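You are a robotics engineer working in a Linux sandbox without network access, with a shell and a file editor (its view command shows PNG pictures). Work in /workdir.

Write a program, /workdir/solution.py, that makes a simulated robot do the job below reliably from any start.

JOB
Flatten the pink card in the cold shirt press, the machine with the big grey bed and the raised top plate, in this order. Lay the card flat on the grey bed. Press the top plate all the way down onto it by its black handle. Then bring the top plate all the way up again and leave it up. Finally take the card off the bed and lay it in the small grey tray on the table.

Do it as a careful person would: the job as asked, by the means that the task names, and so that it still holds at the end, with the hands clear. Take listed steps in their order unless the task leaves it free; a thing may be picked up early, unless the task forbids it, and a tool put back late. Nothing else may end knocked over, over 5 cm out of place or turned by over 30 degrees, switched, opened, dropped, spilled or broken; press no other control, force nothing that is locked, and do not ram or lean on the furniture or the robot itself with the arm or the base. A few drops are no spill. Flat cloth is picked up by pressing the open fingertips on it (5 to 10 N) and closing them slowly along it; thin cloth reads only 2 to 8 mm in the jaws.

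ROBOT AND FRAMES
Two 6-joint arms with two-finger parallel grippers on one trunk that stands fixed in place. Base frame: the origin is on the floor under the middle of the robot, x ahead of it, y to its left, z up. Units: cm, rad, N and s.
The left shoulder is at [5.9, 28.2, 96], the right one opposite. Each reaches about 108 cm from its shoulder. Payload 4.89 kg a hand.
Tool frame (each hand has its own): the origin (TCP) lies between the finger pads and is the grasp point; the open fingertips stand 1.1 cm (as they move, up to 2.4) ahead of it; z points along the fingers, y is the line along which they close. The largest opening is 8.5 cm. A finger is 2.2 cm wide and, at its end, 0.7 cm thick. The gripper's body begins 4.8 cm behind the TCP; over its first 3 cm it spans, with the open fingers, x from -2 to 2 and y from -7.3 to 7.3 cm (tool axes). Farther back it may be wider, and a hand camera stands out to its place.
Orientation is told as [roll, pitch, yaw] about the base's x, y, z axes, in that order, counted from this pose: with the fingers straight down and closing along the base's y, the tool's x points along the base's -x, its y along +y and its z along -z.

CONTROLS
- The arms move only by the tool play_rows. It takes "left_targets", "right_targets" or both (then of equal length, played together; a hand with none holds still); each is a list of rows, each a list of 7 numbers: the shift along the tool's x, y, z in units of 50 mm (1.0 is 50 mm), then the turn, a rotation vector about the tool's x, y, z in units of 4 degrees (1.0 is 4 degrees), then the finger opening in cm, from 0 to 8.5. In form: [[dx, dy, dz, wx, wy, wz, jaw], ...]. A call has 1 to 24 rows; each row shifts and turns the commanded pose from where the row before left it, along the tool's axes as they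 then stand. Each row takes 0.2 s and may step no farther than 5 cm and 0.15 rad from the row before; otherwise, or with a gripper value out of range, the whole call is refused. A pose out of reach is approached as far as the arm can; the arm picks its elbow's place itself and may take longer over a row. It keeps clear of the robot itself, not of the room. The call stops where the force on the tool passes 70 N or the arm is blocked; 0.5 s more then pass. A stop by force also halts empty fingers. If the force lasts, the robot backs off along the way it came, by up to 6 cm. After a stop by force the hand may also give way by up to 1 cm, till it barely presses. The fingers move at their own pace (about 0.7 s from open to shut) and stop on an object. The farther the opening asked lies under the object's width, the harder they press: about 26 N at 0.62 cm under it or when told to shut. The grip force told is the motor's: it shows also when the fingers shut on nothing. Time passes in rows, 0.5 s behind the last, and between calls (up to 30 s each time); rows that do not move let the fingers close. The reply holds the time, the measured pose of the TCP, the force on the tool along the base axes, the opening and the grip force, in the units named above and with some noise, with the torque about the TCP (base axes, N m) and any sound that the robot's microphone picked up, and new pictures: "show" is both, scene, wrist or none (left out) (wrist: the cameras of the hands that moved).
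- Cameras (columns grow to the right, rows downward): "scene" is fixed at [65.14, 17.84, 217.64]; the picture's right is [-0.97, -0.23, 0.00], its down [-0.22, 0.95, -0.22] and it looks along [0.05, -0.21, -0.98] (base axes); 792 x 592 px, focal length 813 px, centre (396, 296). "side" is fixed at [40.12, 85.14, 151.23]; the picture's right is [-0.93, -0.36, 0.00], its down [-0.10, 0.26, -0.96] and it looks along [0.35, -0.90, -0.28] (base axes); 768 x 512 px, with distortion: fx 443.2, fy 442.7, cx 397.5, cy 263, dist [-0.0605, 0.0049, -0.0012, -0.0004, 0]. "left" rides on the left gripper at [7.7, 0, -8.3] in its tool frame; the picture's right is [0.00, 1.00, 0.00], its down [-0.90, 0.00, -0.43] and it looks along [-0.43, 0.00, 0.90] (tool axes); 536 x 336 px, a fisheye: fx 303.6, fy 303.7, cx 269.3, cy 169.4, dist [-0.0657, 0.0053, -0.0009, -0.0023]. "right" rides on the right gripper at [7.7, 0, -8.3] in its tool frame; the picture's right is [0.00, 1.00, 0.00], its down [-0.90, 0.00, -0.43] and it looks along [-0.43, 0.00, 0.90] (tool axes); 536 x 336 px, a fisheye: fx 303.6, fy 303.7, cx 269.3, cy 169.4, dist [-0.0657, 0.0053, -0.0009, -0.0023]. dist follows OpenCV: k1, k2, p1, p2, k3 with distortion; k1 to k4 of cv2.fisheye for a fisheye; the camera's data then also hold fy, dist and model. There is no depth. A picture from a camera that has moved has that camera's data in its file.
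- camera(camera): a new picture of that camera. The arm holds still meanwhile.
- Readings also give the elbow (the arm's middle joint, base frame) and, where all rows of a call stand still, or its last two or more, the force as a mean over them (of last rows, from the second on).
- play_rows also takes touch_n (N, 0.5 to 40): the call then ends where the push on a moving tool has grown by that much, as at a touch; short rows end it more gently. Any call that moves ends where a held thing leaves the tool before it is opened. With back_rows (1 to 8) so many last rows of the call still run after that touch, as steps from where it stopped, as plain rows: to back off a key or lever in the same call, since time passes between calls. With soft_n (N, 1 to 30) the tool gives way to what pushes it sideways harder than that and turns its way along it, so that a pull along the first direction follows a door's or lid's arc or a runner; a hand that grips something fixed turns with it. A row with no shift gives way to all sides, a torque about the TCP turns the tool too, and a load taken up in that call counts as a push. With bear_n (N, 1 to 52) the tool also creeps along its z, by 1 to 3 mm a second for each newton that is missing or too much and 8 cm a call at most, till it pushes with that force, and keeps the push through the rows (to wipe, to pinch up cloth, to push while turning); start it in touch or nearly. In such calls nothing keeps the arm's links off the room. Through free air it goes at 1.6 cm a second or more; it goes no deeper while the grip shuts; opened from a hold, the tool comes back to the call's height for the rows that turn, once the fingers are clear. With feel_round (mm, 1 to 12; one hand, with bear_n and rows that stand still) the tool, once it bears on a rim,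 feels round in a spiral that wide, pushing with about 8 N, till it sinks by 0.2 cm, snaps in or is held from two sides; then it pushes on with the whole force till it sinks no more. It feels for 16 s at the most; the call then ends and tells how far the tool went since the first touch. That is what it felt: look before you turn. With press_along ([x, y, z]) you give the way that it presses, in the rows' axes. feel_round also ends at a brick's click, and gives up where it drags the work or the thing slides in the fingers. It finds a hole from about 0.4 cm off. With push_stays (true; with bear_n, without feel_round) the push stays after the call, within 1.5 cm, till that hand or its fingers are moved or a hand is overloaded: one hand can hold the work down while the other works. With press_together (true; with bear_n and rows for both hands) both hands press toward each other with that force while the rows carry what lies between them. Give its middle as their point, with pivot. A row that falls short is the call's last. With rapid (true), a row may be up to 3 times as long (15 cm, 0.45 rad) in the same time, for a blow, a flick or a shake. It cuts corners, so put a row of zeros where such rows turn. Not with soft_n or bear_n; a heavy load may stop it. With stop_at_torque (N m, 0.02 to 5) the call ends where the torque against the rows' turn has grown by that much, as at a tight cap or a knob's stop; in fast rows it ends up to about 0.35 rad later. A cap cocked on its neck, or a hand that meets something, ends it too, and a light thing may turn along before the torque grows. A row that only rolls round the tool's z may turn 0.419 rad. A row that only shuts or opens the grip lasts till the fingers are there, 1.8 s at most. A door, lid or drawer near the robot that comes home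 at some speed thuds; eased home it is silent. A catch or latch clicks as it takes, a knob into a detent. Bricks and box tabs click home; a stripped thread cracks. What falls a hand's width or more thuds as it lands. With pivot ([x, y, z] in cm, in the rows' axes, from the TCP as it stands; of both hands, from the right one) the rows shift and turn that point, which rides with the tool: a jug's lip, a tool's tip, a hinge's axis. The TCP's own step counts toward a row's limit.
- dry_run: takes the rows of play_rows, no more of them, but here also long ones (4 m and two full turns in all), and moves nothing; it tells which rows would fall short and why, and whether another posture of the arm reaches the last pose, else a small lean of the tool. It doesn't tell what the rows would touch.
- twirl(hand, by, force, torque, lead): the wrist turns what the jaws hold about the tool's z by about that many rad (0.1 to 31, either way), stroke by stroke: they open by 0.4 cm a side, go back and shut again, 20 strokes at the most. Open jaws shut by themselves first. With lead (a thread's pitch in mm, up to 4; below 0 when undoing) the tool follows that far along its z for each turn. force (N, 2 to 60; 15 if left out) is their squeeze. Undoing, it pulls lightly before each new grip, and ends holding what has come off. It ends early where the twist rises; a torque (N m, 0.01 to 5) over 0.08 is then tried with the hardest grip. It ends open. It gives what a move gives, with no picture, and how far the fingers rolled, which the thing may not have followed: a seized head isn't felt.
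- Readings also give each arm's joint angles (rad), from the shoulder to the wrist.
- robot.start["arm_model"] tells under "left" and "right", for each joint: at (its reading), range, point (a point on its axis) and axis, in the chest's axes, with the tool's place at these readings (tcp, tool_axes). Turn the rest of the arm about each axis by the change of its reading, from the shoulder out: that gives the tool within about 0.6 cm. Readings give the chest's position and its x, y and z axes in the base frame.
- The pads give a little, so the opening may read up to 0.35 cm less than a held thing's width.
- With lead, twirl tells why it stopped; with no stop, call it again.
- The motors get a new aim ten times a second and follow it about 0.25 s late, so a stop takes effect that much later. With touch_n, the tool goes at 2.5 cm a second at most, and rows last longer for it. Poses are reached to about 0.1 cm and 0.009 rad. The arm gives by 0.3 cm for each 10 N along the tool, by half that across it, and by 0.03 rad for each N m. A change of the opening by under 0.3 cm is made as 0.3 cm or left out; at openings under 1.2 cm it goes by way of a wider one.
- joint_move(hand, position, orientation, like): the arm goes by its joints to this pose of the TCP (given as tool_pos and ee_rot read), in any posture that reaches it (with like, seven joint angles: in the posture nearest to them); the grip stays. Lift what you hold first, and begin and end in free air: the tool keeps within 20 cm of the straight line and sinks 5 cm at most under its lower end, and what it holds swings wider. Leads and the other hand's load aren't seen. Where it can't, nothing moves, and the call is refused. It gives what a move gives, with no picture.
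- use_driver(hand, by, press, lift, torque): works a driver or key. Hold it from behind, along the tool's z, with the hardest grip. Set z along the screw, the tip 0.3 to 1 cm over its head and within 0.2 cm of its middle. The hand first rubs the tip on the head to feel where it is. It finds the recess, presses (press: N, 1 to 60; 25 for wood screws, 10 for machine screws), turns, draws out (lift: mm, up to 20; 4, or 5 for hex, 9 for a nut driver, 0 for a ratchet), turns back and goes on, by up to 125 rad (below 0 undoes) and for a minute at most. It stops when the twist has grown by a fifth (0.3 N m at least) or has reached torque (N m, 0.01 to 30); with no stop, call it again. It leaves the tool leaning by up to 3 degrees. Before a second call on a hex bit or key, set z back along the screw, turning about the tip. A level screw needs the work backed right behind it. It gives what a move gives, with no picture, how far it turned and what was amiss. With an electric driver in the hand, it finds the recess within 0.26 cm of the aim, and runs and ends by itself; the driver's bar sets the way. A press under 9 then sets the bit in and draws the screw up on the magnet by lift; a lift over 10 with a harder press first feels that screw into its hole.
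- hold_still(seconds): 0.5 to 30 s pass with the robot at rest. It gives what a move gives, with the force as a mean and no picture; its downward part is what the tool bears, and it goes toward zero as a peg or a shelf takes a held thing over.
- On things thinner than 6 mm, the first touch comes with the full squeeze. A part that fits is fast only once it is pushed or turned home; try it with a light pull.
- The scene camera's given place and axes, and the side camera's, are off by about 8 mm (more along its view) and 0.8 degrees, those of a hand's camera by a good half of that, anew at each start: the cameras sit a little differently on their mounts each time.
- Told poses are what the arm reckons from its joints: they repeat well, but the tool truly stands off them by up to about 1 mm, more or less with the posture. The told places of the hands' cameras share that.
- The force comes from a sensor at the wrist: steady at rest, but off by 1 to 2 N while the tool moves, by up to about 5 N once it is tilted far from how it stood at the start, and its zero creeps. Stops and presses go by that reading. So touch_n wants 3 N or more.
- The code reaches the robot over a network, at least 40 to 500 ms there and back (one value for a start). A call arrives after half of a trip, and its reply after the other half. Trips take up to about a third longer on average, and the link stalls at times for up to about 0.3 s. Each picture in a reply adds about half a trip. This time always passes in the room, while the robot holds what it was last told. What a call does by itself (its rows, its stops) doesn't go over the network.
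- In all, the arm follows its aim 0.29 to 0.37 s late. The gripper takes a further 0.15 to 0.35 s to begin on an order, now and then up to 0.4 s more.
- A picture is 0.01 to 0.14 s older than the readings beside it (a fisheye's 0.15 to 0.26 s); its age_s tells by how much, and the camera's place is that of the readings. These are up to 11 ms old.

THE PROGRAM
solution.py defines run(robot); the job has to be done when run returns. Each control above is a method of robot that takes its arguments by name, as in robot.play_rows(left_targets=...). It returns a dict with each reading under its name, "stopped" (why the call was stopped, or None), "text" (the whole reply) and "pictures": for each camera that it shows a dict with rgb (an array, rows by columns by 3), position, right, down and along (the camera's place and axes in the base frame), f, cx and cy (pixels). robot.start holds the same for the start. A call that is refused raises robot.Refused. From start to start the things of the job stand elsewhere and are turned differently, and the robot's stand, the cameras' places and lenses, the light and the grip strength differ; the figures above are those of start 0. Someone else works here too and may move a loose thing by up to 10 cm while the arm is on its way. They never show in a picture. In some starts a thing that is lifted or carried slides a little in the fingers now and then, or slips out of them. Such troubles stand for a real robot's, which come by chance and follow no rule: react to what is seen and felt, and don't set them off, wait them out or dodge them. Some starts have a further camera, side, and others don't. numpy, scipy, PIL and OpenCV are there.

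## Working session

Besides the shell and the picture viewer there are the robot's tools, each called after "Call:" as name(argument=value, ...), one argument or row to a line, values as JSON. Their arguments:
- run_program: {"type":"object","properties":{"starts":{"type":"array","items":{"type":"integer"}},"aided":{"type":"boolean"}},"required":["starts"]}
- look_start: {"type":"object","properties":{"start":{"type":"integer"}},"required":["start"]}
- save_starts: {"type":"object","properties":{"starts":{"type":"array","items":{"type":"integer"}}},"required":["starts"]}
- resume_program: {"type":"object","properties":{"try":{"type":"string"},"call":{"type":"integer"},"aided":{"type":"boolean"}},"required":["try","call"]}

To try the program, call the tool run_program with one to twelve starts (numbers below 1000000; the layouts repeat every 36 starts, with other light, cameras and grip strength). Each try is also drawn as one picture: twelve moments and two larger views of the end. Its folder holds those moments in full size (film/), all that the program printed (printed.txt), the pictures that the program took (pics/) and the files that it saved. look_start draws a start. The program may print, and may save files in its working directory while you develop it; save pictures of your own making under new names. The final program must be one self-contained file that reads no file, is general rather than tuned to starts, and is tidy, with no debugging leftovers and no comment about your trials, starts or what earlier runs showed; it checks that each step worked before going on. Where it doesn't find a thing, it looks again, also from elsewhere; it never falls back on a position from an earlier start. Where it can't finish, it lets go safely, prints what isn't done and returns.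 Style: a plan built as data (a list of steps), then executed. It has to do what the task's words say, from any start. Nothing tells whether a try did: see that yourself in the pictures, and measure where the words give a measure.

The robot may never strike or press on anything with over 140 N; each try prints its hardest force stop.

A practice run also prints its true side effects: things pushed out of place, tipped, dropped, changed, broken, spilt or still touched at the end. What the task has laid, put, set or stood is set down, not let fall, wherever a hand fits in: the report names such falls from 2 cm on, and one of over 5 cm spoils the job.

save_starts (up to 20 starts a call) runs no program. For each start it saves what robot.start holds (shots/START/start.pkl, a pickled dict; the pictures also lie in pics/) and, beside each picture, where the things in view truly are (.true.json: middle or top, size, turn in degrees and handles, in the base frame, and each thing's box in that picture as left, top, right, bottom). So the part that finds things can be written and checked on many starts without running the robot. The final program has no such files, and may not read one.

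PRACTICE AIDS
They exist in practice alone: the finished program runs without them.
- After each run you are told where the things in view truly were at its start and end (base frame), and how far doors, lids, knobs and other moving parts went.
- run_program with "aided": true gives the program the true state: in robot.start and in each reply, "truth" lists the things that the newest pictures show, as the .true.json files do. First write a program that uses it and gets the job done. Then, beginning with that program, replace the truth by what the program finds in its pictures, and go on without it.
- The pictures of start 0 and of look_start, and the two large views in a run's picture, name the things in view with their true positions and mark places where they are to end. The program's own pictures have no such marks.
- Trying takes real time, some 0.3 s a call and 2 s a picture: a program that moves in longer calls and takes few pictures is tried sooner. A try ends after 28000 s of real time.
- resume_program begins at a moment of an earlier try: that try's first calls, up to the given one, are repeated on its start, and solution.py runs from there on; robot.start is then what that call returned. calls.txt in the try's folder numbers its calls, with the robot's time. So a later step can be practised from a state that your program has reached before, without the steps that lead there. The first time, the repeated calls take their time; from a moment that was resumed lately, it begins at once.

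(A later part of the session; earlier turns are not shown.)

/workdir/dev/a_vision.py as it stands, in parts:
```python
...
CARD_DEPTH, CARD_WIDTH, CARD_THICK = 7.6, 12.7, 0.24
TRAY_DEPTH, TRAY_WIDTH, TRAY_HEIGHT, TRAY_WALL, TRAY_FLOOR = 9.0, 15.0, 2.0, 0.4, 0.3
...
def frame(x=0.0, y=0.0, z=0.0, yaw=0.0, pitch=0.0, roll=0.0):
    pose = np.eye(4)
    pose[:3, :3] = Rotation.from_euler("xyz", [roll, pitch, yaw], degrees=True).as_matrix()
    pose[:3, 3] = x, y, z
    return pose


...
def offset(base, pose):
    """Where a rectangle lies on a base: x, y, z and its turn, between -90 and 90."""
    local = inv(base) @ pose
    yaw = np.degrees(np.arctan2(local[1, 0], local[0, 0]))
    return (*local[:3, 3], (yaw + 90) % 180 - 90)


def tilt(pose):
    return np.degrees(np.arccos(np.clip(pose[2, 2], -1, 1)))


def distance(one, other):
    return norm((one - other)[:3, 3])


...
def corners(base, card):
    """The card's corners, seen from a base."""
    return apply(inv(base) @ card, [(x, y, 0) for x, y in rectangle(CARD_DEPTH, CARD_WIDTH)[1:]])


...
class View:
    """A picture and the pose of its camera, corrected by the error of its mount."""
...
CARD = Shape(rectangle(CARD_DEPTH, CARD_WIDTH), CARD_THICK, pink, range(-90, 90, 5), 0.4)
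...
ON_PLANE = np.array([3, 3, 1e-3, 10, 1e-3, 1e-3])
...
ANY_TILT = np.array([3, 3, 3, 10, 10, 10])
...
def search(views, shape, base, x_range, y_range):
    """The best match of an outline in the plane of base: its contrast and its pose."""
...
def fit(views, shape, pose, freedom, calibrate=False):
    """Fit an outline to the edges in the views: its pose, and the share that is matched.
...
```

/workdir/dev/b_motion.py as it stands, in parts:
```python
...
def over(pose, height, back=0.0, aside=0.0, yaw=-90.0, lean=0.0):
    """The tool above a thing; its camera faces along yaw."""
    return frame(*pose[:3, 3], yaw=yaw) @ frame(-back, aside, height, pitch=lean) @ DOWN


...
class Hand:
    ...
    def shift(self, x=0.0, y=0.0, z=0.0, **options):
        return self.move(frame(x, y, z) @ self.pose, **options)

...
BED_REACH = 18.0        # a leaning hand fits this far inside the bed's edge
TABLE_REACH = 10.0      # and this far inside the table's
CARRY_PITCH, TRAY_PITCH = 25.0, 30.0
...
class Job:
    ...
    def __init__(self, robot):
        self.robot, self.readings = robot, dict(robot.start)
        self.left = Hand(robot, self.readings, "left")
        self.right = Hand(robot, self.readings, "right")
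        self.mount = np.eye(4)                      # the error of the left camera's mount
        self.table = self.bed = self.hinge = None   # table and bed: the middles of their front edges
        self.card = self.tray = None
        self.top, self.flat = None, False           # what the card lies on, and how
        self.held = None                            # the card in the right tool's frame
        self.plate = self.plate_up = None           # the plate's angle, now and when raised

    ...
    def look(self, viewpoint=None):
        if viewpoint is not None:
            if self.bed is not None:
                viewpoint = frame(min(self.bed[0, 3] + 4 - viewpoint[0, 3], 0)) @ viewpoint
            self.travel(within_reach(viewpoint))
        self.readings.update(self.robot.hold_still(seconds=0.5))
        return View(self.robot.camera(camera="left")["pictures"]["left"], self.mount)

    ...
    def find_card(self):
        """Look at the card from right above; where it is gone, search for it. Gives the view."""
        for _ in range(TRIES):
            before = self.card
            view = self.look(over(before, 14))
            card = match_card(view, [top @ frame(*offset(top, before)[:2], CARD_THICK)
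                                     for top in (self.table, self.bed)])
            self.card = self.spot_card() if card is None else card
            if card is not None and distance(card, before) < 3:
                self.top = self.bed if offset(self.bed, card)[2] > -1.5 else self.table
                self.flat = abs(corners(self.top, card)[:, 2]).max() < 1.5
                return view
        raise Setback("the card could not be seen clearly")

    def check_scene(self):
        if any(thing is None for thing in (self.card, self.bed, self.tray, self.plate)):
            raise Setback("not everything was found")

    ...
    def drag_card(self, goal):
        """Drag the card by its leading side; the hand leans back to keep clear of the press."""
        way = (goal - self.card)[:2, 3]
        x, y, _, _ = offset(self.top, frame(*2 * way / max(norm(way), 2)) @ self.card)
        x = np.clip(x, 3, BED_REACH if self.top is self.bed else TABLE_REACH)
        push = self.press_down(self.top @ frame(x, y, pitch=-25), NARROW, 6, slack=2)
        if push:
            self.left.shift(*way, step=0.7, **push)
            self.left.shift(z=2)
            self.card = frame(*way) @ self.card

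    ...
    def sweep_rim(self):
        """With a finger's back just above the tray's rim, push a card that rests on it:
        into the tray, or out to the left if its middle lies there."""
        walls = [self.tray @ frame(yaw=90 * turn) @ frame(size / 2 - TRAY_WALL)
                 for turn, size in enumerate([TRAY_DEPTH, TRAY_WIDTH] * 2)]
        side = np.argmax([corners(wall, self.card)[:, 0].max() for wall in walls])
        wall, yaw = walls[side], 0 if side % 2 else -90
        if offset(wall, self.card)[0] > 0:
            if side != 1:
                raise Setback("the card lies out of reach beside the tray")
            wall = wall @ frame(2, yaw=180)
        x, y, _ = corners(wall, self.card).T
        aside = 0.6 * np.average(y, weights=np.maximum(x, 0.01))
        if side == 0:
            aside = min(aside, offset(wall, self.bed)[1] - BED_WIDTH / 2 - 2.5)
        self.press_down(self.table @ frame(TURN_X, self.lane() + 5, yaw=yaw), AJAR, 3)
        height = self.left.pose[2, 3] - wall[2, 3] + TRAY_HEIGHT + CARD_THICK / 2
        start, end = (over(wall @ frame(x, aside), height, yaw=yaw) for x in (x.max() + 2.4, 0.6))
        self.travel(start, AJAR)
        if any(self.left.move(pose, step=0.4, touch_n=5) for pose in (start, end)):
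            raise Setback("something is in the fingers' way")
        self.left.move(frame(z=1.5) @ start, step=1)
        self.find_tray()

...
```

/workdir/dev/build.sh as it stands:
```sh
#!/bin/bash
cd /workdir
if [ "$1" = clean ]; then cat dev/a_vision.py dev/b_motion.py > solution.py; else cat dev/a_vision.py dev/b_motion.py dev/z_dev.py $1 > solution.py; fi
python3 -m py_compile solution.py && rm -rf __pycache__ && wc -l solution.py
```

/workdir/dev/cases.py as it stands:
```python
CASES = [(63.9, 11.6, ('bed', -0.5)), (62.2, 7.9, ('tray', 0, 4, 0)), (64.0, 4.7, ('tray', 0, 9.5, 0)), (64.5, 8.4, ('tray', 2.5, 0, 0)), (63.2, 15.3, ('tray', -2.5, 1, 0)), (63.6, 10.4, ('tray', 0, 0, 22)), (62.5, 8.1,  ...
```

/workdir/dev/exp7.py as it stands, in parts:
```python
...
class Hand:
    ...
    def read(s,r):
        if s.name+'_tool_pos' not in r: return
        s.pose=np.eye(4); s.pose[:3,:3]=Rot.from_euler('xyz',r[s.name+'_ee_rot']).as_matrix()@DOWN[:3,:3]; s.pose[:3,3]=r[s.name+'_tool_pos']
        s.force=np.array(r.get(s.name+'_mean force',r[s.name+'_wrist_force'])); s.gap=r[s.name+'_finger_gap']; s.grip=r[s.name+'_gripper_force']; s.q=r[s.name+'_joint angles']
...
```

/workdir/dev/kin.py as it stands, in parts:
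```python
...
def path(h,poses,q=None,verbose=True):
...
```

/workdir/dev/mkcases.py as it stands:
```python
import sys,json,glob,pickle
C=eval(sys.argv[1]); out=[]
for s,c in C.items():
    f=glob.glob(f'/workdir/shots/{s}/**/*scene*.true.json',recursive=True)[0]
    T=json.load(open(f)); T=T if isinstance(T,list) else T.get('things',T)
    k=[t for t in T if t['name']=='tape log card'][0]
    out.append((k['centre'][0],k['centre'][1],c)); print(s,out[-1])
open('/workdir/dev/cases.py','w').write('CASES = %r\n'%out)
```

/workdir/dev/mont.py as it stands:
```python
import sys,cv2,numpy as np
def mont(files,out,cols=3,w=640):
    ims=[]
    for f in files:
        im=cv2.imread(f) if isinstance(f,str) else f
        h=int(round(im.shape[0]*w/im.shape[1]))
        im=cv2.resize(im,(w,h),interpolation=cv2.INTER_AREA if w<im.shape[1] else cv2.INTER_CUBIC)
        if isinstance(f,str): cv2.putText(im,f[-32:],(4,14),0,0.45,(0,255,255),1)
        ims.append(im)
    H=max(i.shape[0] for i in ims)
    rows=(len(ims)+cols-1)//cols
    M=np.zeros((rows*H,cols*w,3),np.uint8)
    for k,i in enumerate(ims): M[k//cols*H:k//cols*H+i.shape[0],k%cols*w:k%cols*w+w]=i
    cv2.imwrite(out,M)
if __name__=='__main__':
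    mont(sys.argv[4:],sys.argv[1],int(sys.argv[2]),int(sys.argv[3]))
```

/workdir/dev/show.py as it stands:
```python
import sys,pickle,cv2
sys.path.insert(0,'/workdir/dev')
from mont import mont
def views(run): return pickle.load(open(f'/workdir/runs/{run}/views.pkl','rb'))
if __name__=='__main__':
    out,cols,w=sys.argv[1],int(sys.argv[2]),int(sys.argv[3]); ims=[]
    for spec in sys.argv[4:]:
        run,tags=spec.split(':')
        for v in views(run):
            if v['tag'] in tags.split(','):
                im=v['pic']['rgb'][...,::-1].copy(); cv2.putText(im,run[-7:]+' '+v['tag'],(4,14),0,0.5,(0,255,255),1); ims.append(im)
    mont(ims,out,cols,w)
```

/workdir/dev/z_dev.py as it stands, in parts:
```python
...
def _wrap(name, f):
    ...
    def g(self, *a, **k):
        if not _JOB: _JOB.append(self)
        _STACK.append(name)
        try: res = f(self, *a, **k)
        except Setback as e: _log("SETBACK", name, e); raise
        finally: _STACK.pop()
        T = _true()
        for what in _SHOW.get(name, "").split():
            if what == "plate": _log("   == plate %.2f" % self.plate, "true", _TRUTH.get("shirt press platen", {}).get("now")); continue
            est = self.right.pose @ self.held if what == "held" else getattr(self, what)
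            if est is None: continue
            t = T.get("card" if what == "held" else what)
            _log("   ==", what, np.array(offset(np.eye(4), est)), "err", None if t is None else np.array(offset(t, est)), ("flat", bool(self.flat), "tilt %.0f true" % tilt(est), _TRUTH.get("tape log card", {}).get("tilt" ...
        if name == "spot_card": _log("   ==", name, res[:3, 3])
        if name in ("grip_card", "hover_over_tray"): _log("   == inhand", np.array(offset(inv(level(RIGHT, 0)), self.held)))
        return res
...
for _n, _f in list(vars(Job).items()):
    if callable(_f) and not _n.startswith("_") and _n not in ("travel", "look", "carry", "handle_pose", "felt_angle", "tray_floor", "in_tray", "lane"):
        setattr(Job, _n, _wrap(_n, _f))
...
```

```bash
cd /workdir; F='search\|fit \|CAM\|find_card t\|retire\|let_go\|find_tray t'; echo == 10; awk '/release_card/{f=1} f' runs/017_start10/log.txt | grep -v "$F" | head -34 | cut -c1-150; echo == 4;  awk '/release_card/{f=1} f' runs/017_start4/log.txt | grep -v "$F" | head -20 | cut -c1-330; echo == 22; awk '/check_on_bed/{f=1} f' runs/017_start22/log.txt | grep -v "$F" | head -18 | cut -c1-150; echo == 2; tail -25 runs/017_start2/log.txt | grep -v "search\|fit " | cut -c1-150
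```

```text
== 10
#75 release_card t=161 r p=[57.54 -8.85 91.66] F=[0.7 0.6 0.8] gap=1.4 g=0.0 
#76 release_card t=163 r p=[54.55 -8.84 93.36] F=[1.2 0.5 0.3] gap=1.4 g=0.1 
   == card [61.03 -9.02 87.58 -0.79] err [-0.03 -0.08  0.04 -0.79] ('flat', False, 'tilt 18 true', 18)
SETBACK check_in_tray the card does not lie flat in the tray
   == tray [62.99 -9.84 88.05 -0.07] err [-0.11  0.06  0.05 -0.07] 
   == card [61.04 -8.99 87.62 -0.57] err [-0.04 -0.11  0.08 -0.57] ('flat', False, 'tilt 19 true', 18)
#93 press_down t=200 l p=[ 61.04  15.18 100.05] F=[ 0.3  0.1 -0.1] gap=1.44 g=0.0 
#94 press_down t=206 l p=[61.05 15.18 90.72] F=[0.8 0.3 0. ] gap=1.44 g=0.1 ('touch_n', 3) 
#95 press_down t=208 l p=[61.01 15.21 88.43] F=[0.9 0.7 0.8] gap=1.44 g=0.1 ('touch_n', 3) TOUCH
#96 press_down t=210 l p=[61.01 15.21 88.43] F=[0.6 0.9 2.5] gap=1.44 g=0.0 ('bear_n', 3) 
#97 sweep_rim t=214 l p=[55.12 -9.32 99.89] F=[0.8 1.  0.2] gap=1.44 g=0.1 
#98 sweep_rim t=220 l p=[55.14 -9.3  90.53] F=[0.3 0.7 0.3] gap=1.44 g=0.1 ('touch_n', 5) 
#99 sweep_rim t=221 l p=[55.15 -9.3  90.55] F=[0.8 0.7 0.1] gap=1.44 g=0.2 ('touch_n', 5) 
#100 sweep_rim t=223 l p=[58.23 -9.32 90.53] F=[0.7 0.6 0.3] gap=1.44 g=0.0 ('touch_n', 5) 
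#101 sweep_rim t=225 l p=[55.07 -9.29 92.05] F=[ 0.   0.6 -0.2] gap=1.44 g=0.1 
   == tray [63.01 -9.81 88.05 -0.28] err [-0.09  0.09  0.05 -0.28] 
   == card [62.23 -8.91 87.38 -0.7 ] err [-0.03 -0.19  0.04 -0.7 ] ('flat', False, 'tilt 15 true', 14)
#111 press_down t=244 l p=[60.98 15.22 99.99] F=[ 0.4 -0.4 -0.1] gap=1.44 g=0.1 
#112 press_down t=250 l p=[60.95 15.19 90.62] F=[ 1.1  0.8 -0.7] gap=1.44 g=0.1 ('touch_n', 3) 
#113 press_down t=252 l p=[60.9  15.19 88.41] F=[0.6 0.7 0.6] gap=1.44 g=0.0 ('touch_n', 3) TOUCH
#114 press_down t=254 l p=[60.91 15.19 88.4 ] F=[0.1 1.3 4.5] gap=1.44 g=0.2 ('bear_n', 3) 
#115 sweep_rim t=258 l p=[56.28 -9.36 99.94] F=[ 0.7  0.2 -0.5] gap=1.44 g=0.1 
#116 sweep_rim t=264 l p=[56.31 -9.39 90.56] F=[0.6 0.6 0.3] gap=1.44 g=0.1 ('touch_n', 5) 
#117 sweep_rim t=265 l p=[56.31 -9.39 90.57] F=[0.7 0.5 0.4] gap=1.44 g=0.0 ('touch_n', 5) 
#118 sweep_rim t=267 l p=[58.26 -9.22 90.49] F=[ 0.8  0.3 -0.6] gap=1.44 g=0.1 ('touch_n', 5) 
#119 sweep_rim t=269 l p=[56.11 -9.32 91.99] F=[ 1.1  0.9 -0.4] gap=1.44 g=0.0 
   == tray [63.03 -9.8  88.05 -0.3 ] err [-0.07  0.1   0.05 -0.3 ] 
   == card [62.32 -8.92 87.37 -0.58] err [-0.02 -0.18  0.13 -0.58] ('flat', False, 'tilt 14 true', 13)
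#129 press_down t=288 l p=[ 60.99  15.22 100.07] F=[ 0.5  0.2 -1.1] gap=1.4 g=0.1 
#130 press_down t=294 l p=[61.03 15.19 90.74] F=[ 0.5  0.6 -0.8] gap=1.4 g=0.0 ('touch_n', 3) 
#131 press_down t=296 l p=[61.02 15.2  88.42] F=[-0.1  0.5  0.3] gap=1.4 g=0.2 ('touch_n', 3) TOUCH
#132 press_down t=298 l p=[61.04 15.22 88.42] F=[-0.9  0.8  4.2] gap=1.44 g=0.7 ('bear_n', 3) 
#133 sweep_rim t=302 l p=[56.15 -9.18 99.87] F=[ 0.5  0.9 -1. ] gap=1.4 g=0.1 
#134 sweep_rim t=307 l p=[56.19 -9.19 90.42] F=[ 0.1  0.1 -0.1] gap=1.4 g=0.2 ('touch_n', 5) 
== 4
#78 release_card t=160 r p=[ 62.51 -14.98  90.99] F=[-2.  -0.9 -0.1] gap=1.4 g=0.1 
#79 release_card t=162 r p=[ 59.51 -14.97  92.69] F=[-1.5 -0.8 -0.7] gap=1.4 g=0.1 
   == card [ 65.97 -14.92  87.83  -0.29] err [-0.07 -0.08  0.09 -0.29] ('flat', False, 'tilt 21 true', 21)
SETBACK check_in_tray the card does not lie flat in the tray
   == tray [ 63.15 -14.89  87.99  -0.93] err [ 0.25  0.11 -0.01 -0.93] 
   == card [ 65.97 -14.95  87.88  -0.43] err [-0.07 -0.05  0.14 -0.43] ('flat', False, 'tilt 21 true', 21)
#102 press_down t=207 l p=[ 61.27  10.09 100.15] F=[ 0.2  0.  -0.1] gap=1.4 g=0.0 
#103 press_down t=212 l p=[61.28 10.11 90.56] F=[-0.3 -0.5  0.7] gap=1.4 g=0.2 ('touch_n', 3) 
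#104 press_down t=214 l p=[61.27 10.12 88.45] F=[-0.7  0.1  1.2] gap=1.4 g=0.1 ('touch_n', 3) TOUCH
#105 press_down t=216 l p=[61.27 10.12 88.45] F=[-1.2  0.9  5.1] gap=1.4 g=0.0 ('bear_n', 3) 
#106 sweep_rim t=220 l p=[ 71.63 -16.4   99.93] F=[ 0.1 -0.3  0.3] gap=1.4 g=0.2 
#107 sweep_rim t=226 l p=[ 71.95 -16.49  90.56] F=[0.5 0.2 0.2] gap=1.4 g=0.1 ('touch_n', 5) 
#108 sweep_rim t=227 l p=[ 71.94 -16.51  90.59] F=[0.5 0.1 0.2] gap=1.4 g=0.1 ('touch_n', 5) 
#109 sweep_rim t=230 l p=[ 67.93 -16.4   90.65] F=[0.4 0.  0.3] gap=1.4 g=0.0 ('touch_n', 5) 
#110 sweep_rim t=232 l p=[ 71.95 -16.45  91.98] F=[-0.8 -0.1  0.1] gap=1.4 g=0.0 
SETBACK sweep_rim the left hand could not reach
SETBACK slide_to_edge the left hand could not reach
   == card [ 63.25 -14.85  86.74  -0.44] err [-0.15 -0.15  0.2  -1.44] ('flat', True, 'tilt 1 true', 0)
   == tray [ 63.13 -14.83  87.99  -0.73] err [ 0.23  0.17 -0.01 -0.73] 
== 22
SETBACK check_on_bed the card does not lie flat on the bed
   == card [67.9   9.85 85.65 -0.98] err [ 0.4  -0.05 -2.39 -0.98] ('flat', False, 'tilt 27 true', 153)
#88 press_down t=194 l p=[ 65.9    9.92 100.17] F=[-0.2 -0.4  1.3] gap=3.04 g=0.0 
#89 press_down t=199 l p=[65.92  9.92 90.6 ] F=[-0.4 -0.3  1.6] gap=3.04 g=0.1 ('touch_n', 3) 
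#90 press_down t=201 l p=[65.9   9.92 89.81] F=[-0.5 -0.5  2.6] gap=3.04 g=0.0 ('touch_n', 3) TOUCH
#91 press_down t=203 l p=[65.91  9.92 89.8 ] F=[-1.1 -0.7  5.5] gap=3.04 g=0.1 ('bear_n', 6) 
#92 drag_card t=206 l p=[59.01 10.31 88.88] F=[-0.1 -0.7  1. ] gap=3.04 g=0.1 ('bear_n', 6) 
#93 drag_card t=207 l p=[59.03 10.31 90.84] F=[-0.3 -0.6  0.9] gap=3.04 g=0.2 
   == card [67.98  9.9  86.55 -1.15] err [ 0.48 -0.   -1.49 -1.15] ('flat', False, 'tilt 29 true', 153)
#100 press_down t=223 l p=[ 66.    10.01 100.13] F=[-0.6 -0.4  1.4] gap=3.01 g=0.0 
#101 press_down t=228 l p=[66.01  9.98 90.59] F=[-0.6 -0.2  1.7] gap=3.01 g=0.0 ('touch_n', 3) 
#102 press_down t=230 l p=[65.97  9.97 89.86] F=[-0.6 -0.2  2.4] gap=3.01 g=0.9 ('touch_n', 3) TOUCH
#103 press_down t=232 l p=[65.97  9.97 89.85] F=[-1.  -0.1  4.9] gap=3.01 g=0.4 ('bear_n', 6) 
#104 drag_card t=235 l p=[59.06 10.13 88.78] F=[ 0.  -0.2  2.1] gap=3.01 g=0.0 ('bear_n', 6) 
#105 drag_card t=236 l p=[59.06 10.17 90.75] F=[-0.5 -0.7  1.3] gap=3.01 g=0.1 
   == card [67.97  9.89 86.51 -1.16] err [ 0.47 -0.01 -1.53 -1.16] ('flat', False, 'tilt 29 true', 153)
#112 press_down t=251 l p=[ 66.04  10.01 100.24] F=[-0.3 -0.3  1.6] gap=3.01 g=0.1 
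#113 press_down t=257 l p=[66.    9.98 90.66] F=[-0.5 -0.6  1.7] gap=3.01 g=0.1 ('touch_n', 3) 
== 2
   == still card True
#104 grip_card t=226 r p=[53.26  0.49 86.46] F=[-4.4  0.8 -2.4] gap=3.0 g=0.0 ('touch_n', 5) 
#105 grip_card t=228 r p=[53.25  0.5  86.45] F=[-4.7  1.  -2.7] gap=0.24 g=30.2 
#106 grip_card t=232 l p=[ 50.14  34.05 120.01] F=[-0.1 -0.3 -0.2] gap=8.52 g=0.0 
#107 grip_card t=233 r p=[53.26  0.48 87.41] F=[-4.6  0.9 -2.4] gap=0.24 g=29.7 
   == inhand [ 4.09 -0.    0.12  0.69]
#108 lay_on_bed t=236 r p=[ 58.75   0.59 100.07] F=[-3.   0.8 -2.3] gap=0.24 g=29.7 
#109 lay_on_bed t=239 r p=[75.2  -0.81 99.91] F=[-3.4  0.9 -1.9] gap=0.24 g=30.4 
#110 lay_on_bed t=241 r p=[75.15 -0.8  98.33] F=[-3.2  0.8 -1.2] gap=0.24 g=30.1 ('touch_n', 3) TOUCH
#111 release_card t=243 r p=[75.16 -0.79 98.35] F=[-3.2  0.7 -1.7] gap=1.39 g=0.0 
#112 release_card t=245 r p=[72.   -0.8  99.86] F=[-2.9  0.9 -2.2] gap=1.39 g=0.1 
#113 retire_right t=251 r p=[ 44.02 -36.07 111.77] F=[-3.2  0.9 -2. ] gap=1.39 g=0.1 
#114 find_card t=255 l p=[ 72.25  -0.01 110.69] F=[-0.7 -0.3 -0.3] gap=8.52 g=0.1 
#116 find_card CAM left
   == card [77.91 -0.78 95.34 -1.5 ] err [-0.79  0.22 -1.2  -1.5 ] ('flat', True, 'tilt 0 true', 160)
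#117 retire_left t=262 l p=[ 49.96  34.02 120.09] F=[ 0.  -0.4 -0.7] gap=8.52 g=0.1 
#118 let_go t=263 r p=[ 44.04 -36.07 111.77] F=[-3.4  0.6 -2.1] gap=1.39 g=0.1 
```

View /workdir/runs/017_start2/film.png

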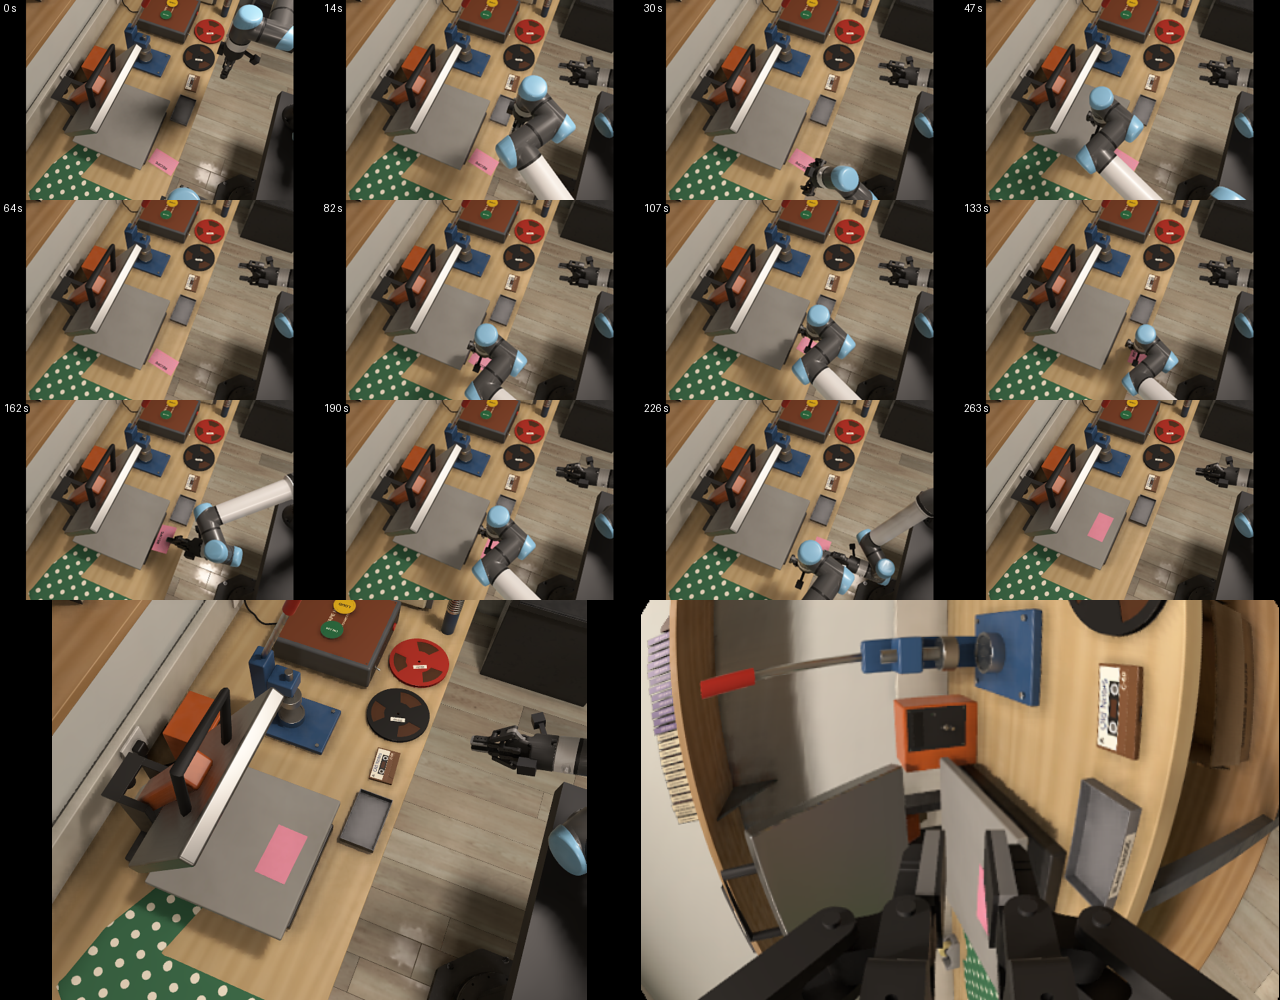

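```bash
cd /workdir && python3 - <<'E'
import sys; sys.path.insert(0,'dev')
from show import views
for v in views('017_start2')[-8:]:
    k=v['truth'].get('tape log card'); print(v['tag'],v['where'],v['cam'],k['centre'],k['yaw'],k['tilt'])
E
tail -3 runs/017_start2/calls.txt | cut -c1-200; ls runs/017_start2/pics | tail -4; python3 dev/show.py dev/m1.png 2 536 017_start2:116,103; awk '/release_card/{f=1} f' runs/017_start10/log.txt | grep "== card\|== tray\|sweep_rim t" | awk 'NR%7==4 || /== card/' | cut -c1-120 | tail -32
```

```text
77  scene [65.2, 1.0, 98.3] -90.0 25
80 find_card left [65.2, 1.0, 98.3] -90.0 25
83 find_card left [65.2, 1.0, 98.3] -90.0 25
88 find_card left [65.2, 1.0, 98.3] -90.0 25
92 press_down left [65.2, 1.0, 98.3] -90.0 25
99 find_card left [57.2, 0.3, 86.1] -89.0 180
103 grip_card left [57.2, 0.3, 86.1] -89.0 180
116 find_card left [78.7, -1.0, 96.4] -90.0 160
116 256.8 s camera
117 261.6 s play_rows
118 262.7 s play_rows
130_left.json
130_left.png
146_left.json
146_left.png
   == card [62.37 -8.8  87.45  0.06] err [ 0.23 -0.3   0.91  0.06] ('flat', False, 'tilt 4 true', 0)
#187 sweep_rim t=431 l p=[56.02 -9.03 99.77] F=[ 0.3  1.5 -0.4] gap=1.4 g=0.1 
   == card [62.37 -8.84 87.44 -0.05] err [ 0.23 -0.26  0.9  -0.05] ('flat', False, 'tilt 4 true', 0)
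#205 sweep_rim t=475 l p=[56.18 -8.95 99.97] F=[ 0.4  1.5 -1. ] gap=1.4 g=0.0 
   == card [62.36 -8.83 87.39 -0.34] err [ 0.24 -0.27  0.85 -0.34] ('flat', False, 'tilt 4 true', 0)
#223 sweep_rim t=519 l p=[55.96 -9.32 99.84] F=[ 1.1  1.5 -0.8] gap=1.37 g=0.0 
   == card [62.37 -8.8  87.47 -0.03] err [ 0.23 -0.3   0.93 -0.03] ('flat', False, 'tilt 4 true', 0)
   == tray [63.03 -9.83 88.05 -0.31] err [-0.07  0.07  0.05 -0.31] 
   == card [62.36 -8.81 87.45 -0.12] err [ 0.24 -0.29  0.91 -0.12] ('flat', False, 'tilt 4 true', 0)
   == tray [63.08 -9.82 88.05 -0.41] err [-0.02  0.08  0.05 -0.41] 
   == card [62.37 -8.81 87.44 -0.17] err [ 0.23 -0.29  0.9  -0.17] ('flat', False, 'tilt 4 true', 0)
   == card [62.37 -8.81 87.49  0.05] err [ 0.23 -0.29  0.95  0.05] ('flat', False, 'tilt 4 true', 0)
   == card [62.37 -8.8  87.44  0.06] err [ 0.23 -0.3   0.9   0.06] ('flat', False, 'tilt 4 true', 0)
   == card [62.37 -8.81 87.49  0.03] err [ 0.23 -0.29  0.95  0.03] ('flat', False, 'tilt 5 true', 0)
   == card [62.35 -8.83 87.48 -0.24] err [ 0.25 -0.27  0.94 -0.24] ('flat', False, 'tilt 4 true', 0)
   == card [62.39 -8.81 87.42  0.04] err [ 0.21 -0.29  0.88  0.04] ('flat', False, 'tilt 4 true', 0)
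   == card [62.36 -8.82 87.46 -0.1 ] err [ 0.24 -0.28  0.92 -0.1 ] ('flat', False, 'tilt 5 true', 0)
   == card [62.37 -8.81 87.55  0.18] err [ 0.23 -0.29  1.01  0.18] ('flat', False, 'tilt 4 true', 0)
   == card [62.39 -8.85 87.36 -0.28] err [ 0.21 -0.25  0.82 -0.28] ('flat', False, 'tilt 4 true', 0)
#414 sweep_rim t=982 l p=[56.21 -9.26 92.06] F=[ 0.4  1.5 -0.7] gap=1.37 g=0.1 
   == card [62.38 -8.83 87.47  0.04] err [ 0.22 -0.27  0.93  0.04] ('flat', False, 'tilt 4 true', 0)
#432 sweep_rim t=1026 l p=[56.21 -8.81 92.02] F=[0.3 1.7 0.3] gap=1.4 g=0.1 
   == card [62.38 -8.81 87.44 -0.06] err [ 0.22 -0.29  0.9  -0.06] ('flat', False, 'tilt 4 true', 0)
#450 sweep_rim t=1069 l p=[56.14 -8.85 92.02] F=[0.7 0.8 0.3] gap=1.4 g=0.0 
   == card [62.34 -8.83 87.5  -0.02] err [ 0.26 -0.27  0.96 -0.02] ('flat', False, 'tilt 5 true', 0)
#468 sweep_rim t=1113 l p=[56.05 -9.06 91.96] F=[0.1 0.7 0.1] gap=1.44 g=0.1 
   == card [62.37 -8.81 87.44 -0.12] err [ 0.23 -0.29  0.9  -0.12] ('flat', False, 'tilt 4 true', 0)
#486 sweep_rim t=1156 l p=[56.18 -9.15 92.03] F=[0.8 1.2 0.2] gap=1.4 g=0.0 
   == card [62.36 -8.82 87.47 -0.07] err [ 0.24 -0.28  0.93 -0.07] ('flat', False, 'tilt 4 true', 0)
#504 sweep_rim t=1200 l p=[56.14 -8.88 92.01] F=[0.8 0.9 0. ] gap=1.4 g=0.0 
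   == card [62.72 -8.99 85.9  -1.86] err [-0.12 -0.11 -0.64 -1.86] ('flat', True, 'tilt 8 true', 0)
   == card [62.73 -9.04 85.78 -1.83] err [-0.13 -0.06 -0.76 -1.83] ('flat', True, 'tilt 9 true', 0)
```

```bash
cd /workdir && cat > dev/t6.py <<'E'
import sys,glob; sys.path.insert(0,'dev')
exec(open('dev/a_vision.py').read())
from show import views
np.set_printoptions(precision=2,suppress=True,linewidth=200)
V=[v for v in views('017_start10') if v['where']=='find_card']
for v in V[-24:-20]+V[-2:]:
    k=v['truth']['tape log card']; print(v['tag'],k['centre'],k['tilt'], v['left'][:3,3])
    view=View(v['pic'],v['mount'])
    for z in (86.29,86.59,86.8):
        pl=frame(62.5,-9,z); _,g=search([view],CARD,pl,(-12,12),(-12,12))
        print('  ',z,[ (np.array(offset(np.eye(4),p)).round(2).tolist(),round(tilt(p)),round(m,2)) for p,m in (fit([view],CARD,g,f) for f in (ON_PLANE,ANY_TILT))])
ims=[cv2.resize(v['pic']['rgb'][20:300,120:420,::-1],None,fx=2,fy=2) for v in (V[-21],V[-1])]
cv2.imwrite('dev/m1.png',np.hstack(ims))
E
python3 dev/t6.py
```

```text
128 [62.3, -9.1, 87.1] 13 [ 62.21  -8.89 101.38]
   86.29 [([62.13, -9.15, 86.29, -0.86], 0, np.float64(0.69)), ([62.32, -8.91, 87.37, -0.6], 14, np.float64(0.95))]
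   86.59 [([62.15, -9.01, 86.59, -0.3], 0, np.float64(0.78)), ([62.32, -8.92, 87.37, -0.59], 14, np.float64(0.95))]
   86.8 [([62.15, -8.98, 86.8, -0.25], 0, np.float64(0.8)), ([62.32, -8.92, 87.37, -0.59], 14, np.float64(0.95))]
146 [62.4, -9.1, 87.1] 13 [ 62.33  -8.94 101.41]
   86.29 [([62.17, -9.14, 86.29, -0.76], 0, np.float64(0.66)), ([62.36, -8.94, 87.35, -0.67], 14, np.float64(0.95))]
   86.59 [([62.18, -9.03, 86.59, -0.31], 0, np.float64(0.79)), ([62.36, -8.94, 87.36, -0.68], 14, np.float64(0.95))]
   86.8 [([62.18, -9.01, 86.8, -0.27], 0, np.float64(0.8)), ([62.36, -8.94, 87.36, -0.68], 14, np.float64(0.95))]
164 [62.6, -9.1, 86.4] 0 [ 62.37  -8.89 101.34]
   86.29 [([62.58, -9.18, 86.29, -0.24], 0, np.float64(0.5)), ([62.37, -8.81, 87.44, -0.04], 4, np.float64(0.86))]
   86.59 [([62.52, -8.99, 86.59, -0.25], 0, np.float64(0.69)), ([62.37, -8.81, 87.44, -0.03], 4, np.float64(0.86))]
   86.8 [([62.48, -8.9, 86.8, -0.28], 0, np.float64(0.69)), ([62.37, -8.81, 87.44, -0.05], 4, np.float64(0.86))]
182 [62.6, -9.1, 86.4] 0 [ 62.35  -8.8  101.42]
   86.29 [([62.59, -9.18, 86.29, -0.17], 0, np.float64(0.54)), ([62.37, -8.79, 87.45, 0.06], 4, np.float64(0.82))]
   86.59 [([62.52, -8.99, 86.59, -0.25], 0, np.float64(0.65)), ([62.37, -8.79, 87.45, 0.06], 4, np.float64(0.82))]
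   86.8 [([62.48, -8.89, 86.8, -0.2], 0, np.float64(0.65)), ([62.37, -8.8, 87.45, 0.07], 4, np.float64(0.82))]
513 [62.6, -9.1, 86.4] 0 [ 62.37  -8.83 101.47]
   86.29 [([62.62, -9.22, 86.29, -0.2], 0, np.float64(0.51)), ([62.72, -8.99, 85.89, -1.89], 9, np.float64(0.81))]
   86.59 [([62.56, -9.02, 86.59, -0.28], 0, np.float64(0.65)), ([62.72, -8.99, 85.9, -1.85], 8, np.float64(0.81))]
   86.8 [([62.52, -8.92, 86.8, -0.43], 0, np.float64(0.69)), ([62.72, -8.99, 85.9, -1.89], 8, np.float64(0.81))]
518 [62.6, -9.1, 86.4] 0 [ 62.66  -9.04 100.15]
   86.29 [([62.63, -9.26, 86.29, -0.23], 0, np.float64(0.54)), ([62.73, -9.04, 85.79, -1.82], 9, np.float64(0.82))]
   86.59 [([62.57, -9.05, 86.59, -0.3], 0, np.float64(0.61)), ([62.73, -9.05, 85.79, -1.77], 9, np.float64(0.82))]
   86.8 [([62.52, -8.93, 86.8, -0.22], 0, np.float64(0.62)), ([62.73, -9.05, 85.78, -1.78], 9, np.float64(0.84))]
```

View /workdir/dev/m1.png

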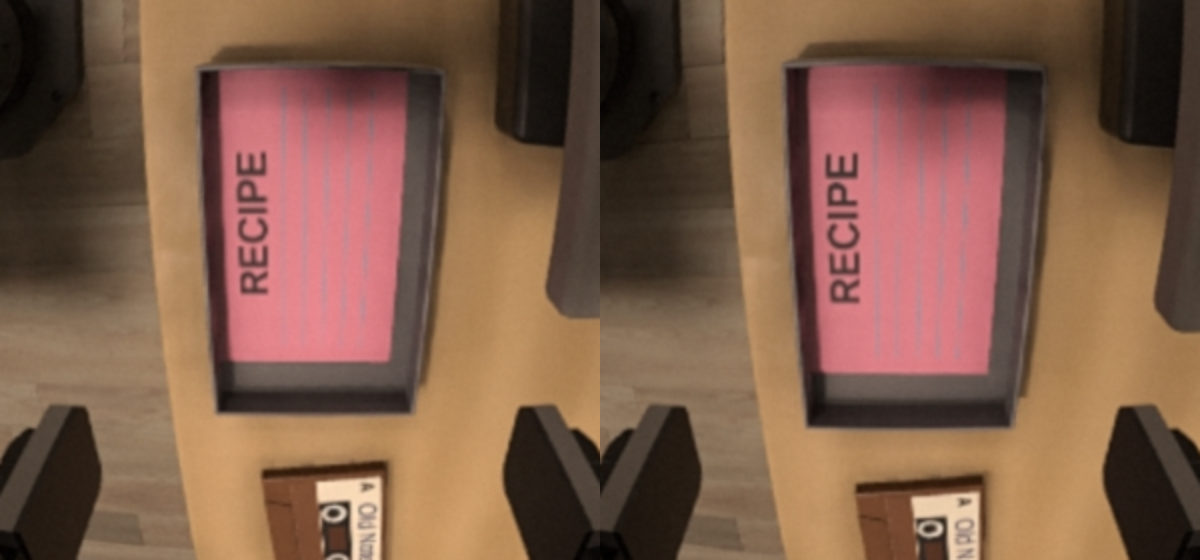

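```bash
cd /workdir && python3 - <<'E'
p='dev/b_motion.py'; s=open(p).read()
def rep(a,b):
    global s
    assert s.count(a)==1,(s.count(a),a); s=s.replace(a,b)
rep("TRAY_HEIGHT + CARD_THICK / 2","TRAY_HEIGHT + CARD_THICK / 3")
rep('''                self.flat = abs(corners(self.top, card)[:, 2]).max() < 1.5
                return view
''','''                if not self.lies_flat():
                    views = [view, self.look(over(card, 14, yaw=85))]
                    self.card, _ = fit(views, CARD, card, ANY_TILT)
                return view
''')
rep('''    def check_scene(self):''','''    def lies_flat(self):
        return abs(corners(self.top, self.card)[:, 2]).max() < 1.5

    def check_scene(self):''')
rep('''        self.top, self.flat = None, False           # what the card lies on, and how
''','''        self.top = None                             # the table or the bed: what the card lies on
''')
s=s.replace("self.flat","self.lies_flat()")
rep('''            self.left.shift(*way, step=0.7, **push)''','''            self.left.shift(*way, step=0.7 if self.lies_flat() else 0.2, **push)''')
rep('''            in_lane = self.lies_flat() and abs(y - lane) < 3
''','''            flat = self.lies_flat()
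            in_lane = flat and abs(y - lane) < 3
''')
rep('''            if not self.lies_flat() and distance(self.card, self.tray) < (TRAY_WIDTH + CARD_WIDTH) / 2:
                self.sweep_rim()
''','''            if not flat and distance(self.card, self.tray) < (TRAY_WIDTH + CARD_WIDTH) / 2:
                self.sweep_rim()
            elif not flat:
                self.drag_card(self.top @ frame(x - 3, y + (8 if y < lane + 4 else -8)))
''')
rep("TABLE_REACH = 10.0 ","TABLE_REACH = 11.0 ")
open(p,'w').write(s)
p='dev/z_dev.py'; s=open(p).read()
rep('"in_tray", "lane")','"in_tray", "lane", "lies_flat")')
rep("bool(self.flat)","bool(self.lies_flat())")
open(p,'w').write(s)
E
python3 dev/mkcases.py '{22:("bed",-0.5),0:("bed",-0.75),4:("bed",-0.5),2:("bed",-0.25),10:("tray",-2.5,1,0),3:("tray",-1.5,4,-10),28:("tray",0,-3,0)}' && dev/build.sh "dev/test_drop.py dev/cases.py"
```

```text
22 (63.9, 11.6, ('bed', -0.5))
0 (62.2, 7.9, ('bed', -0.75))
4 (64.5, 8.4, ('bed', -0.5))
2 (62.5, 8.1, ('bed', -0.25))
10 (63.2, 15.3, ('tray', -2.5, 1, 0))
3 (61.2, 15.2, ('tray', -1.5, 4, -10))
28 (63.6, 10.4, ('tray', 0, -3, 0))
994 solution.py
```

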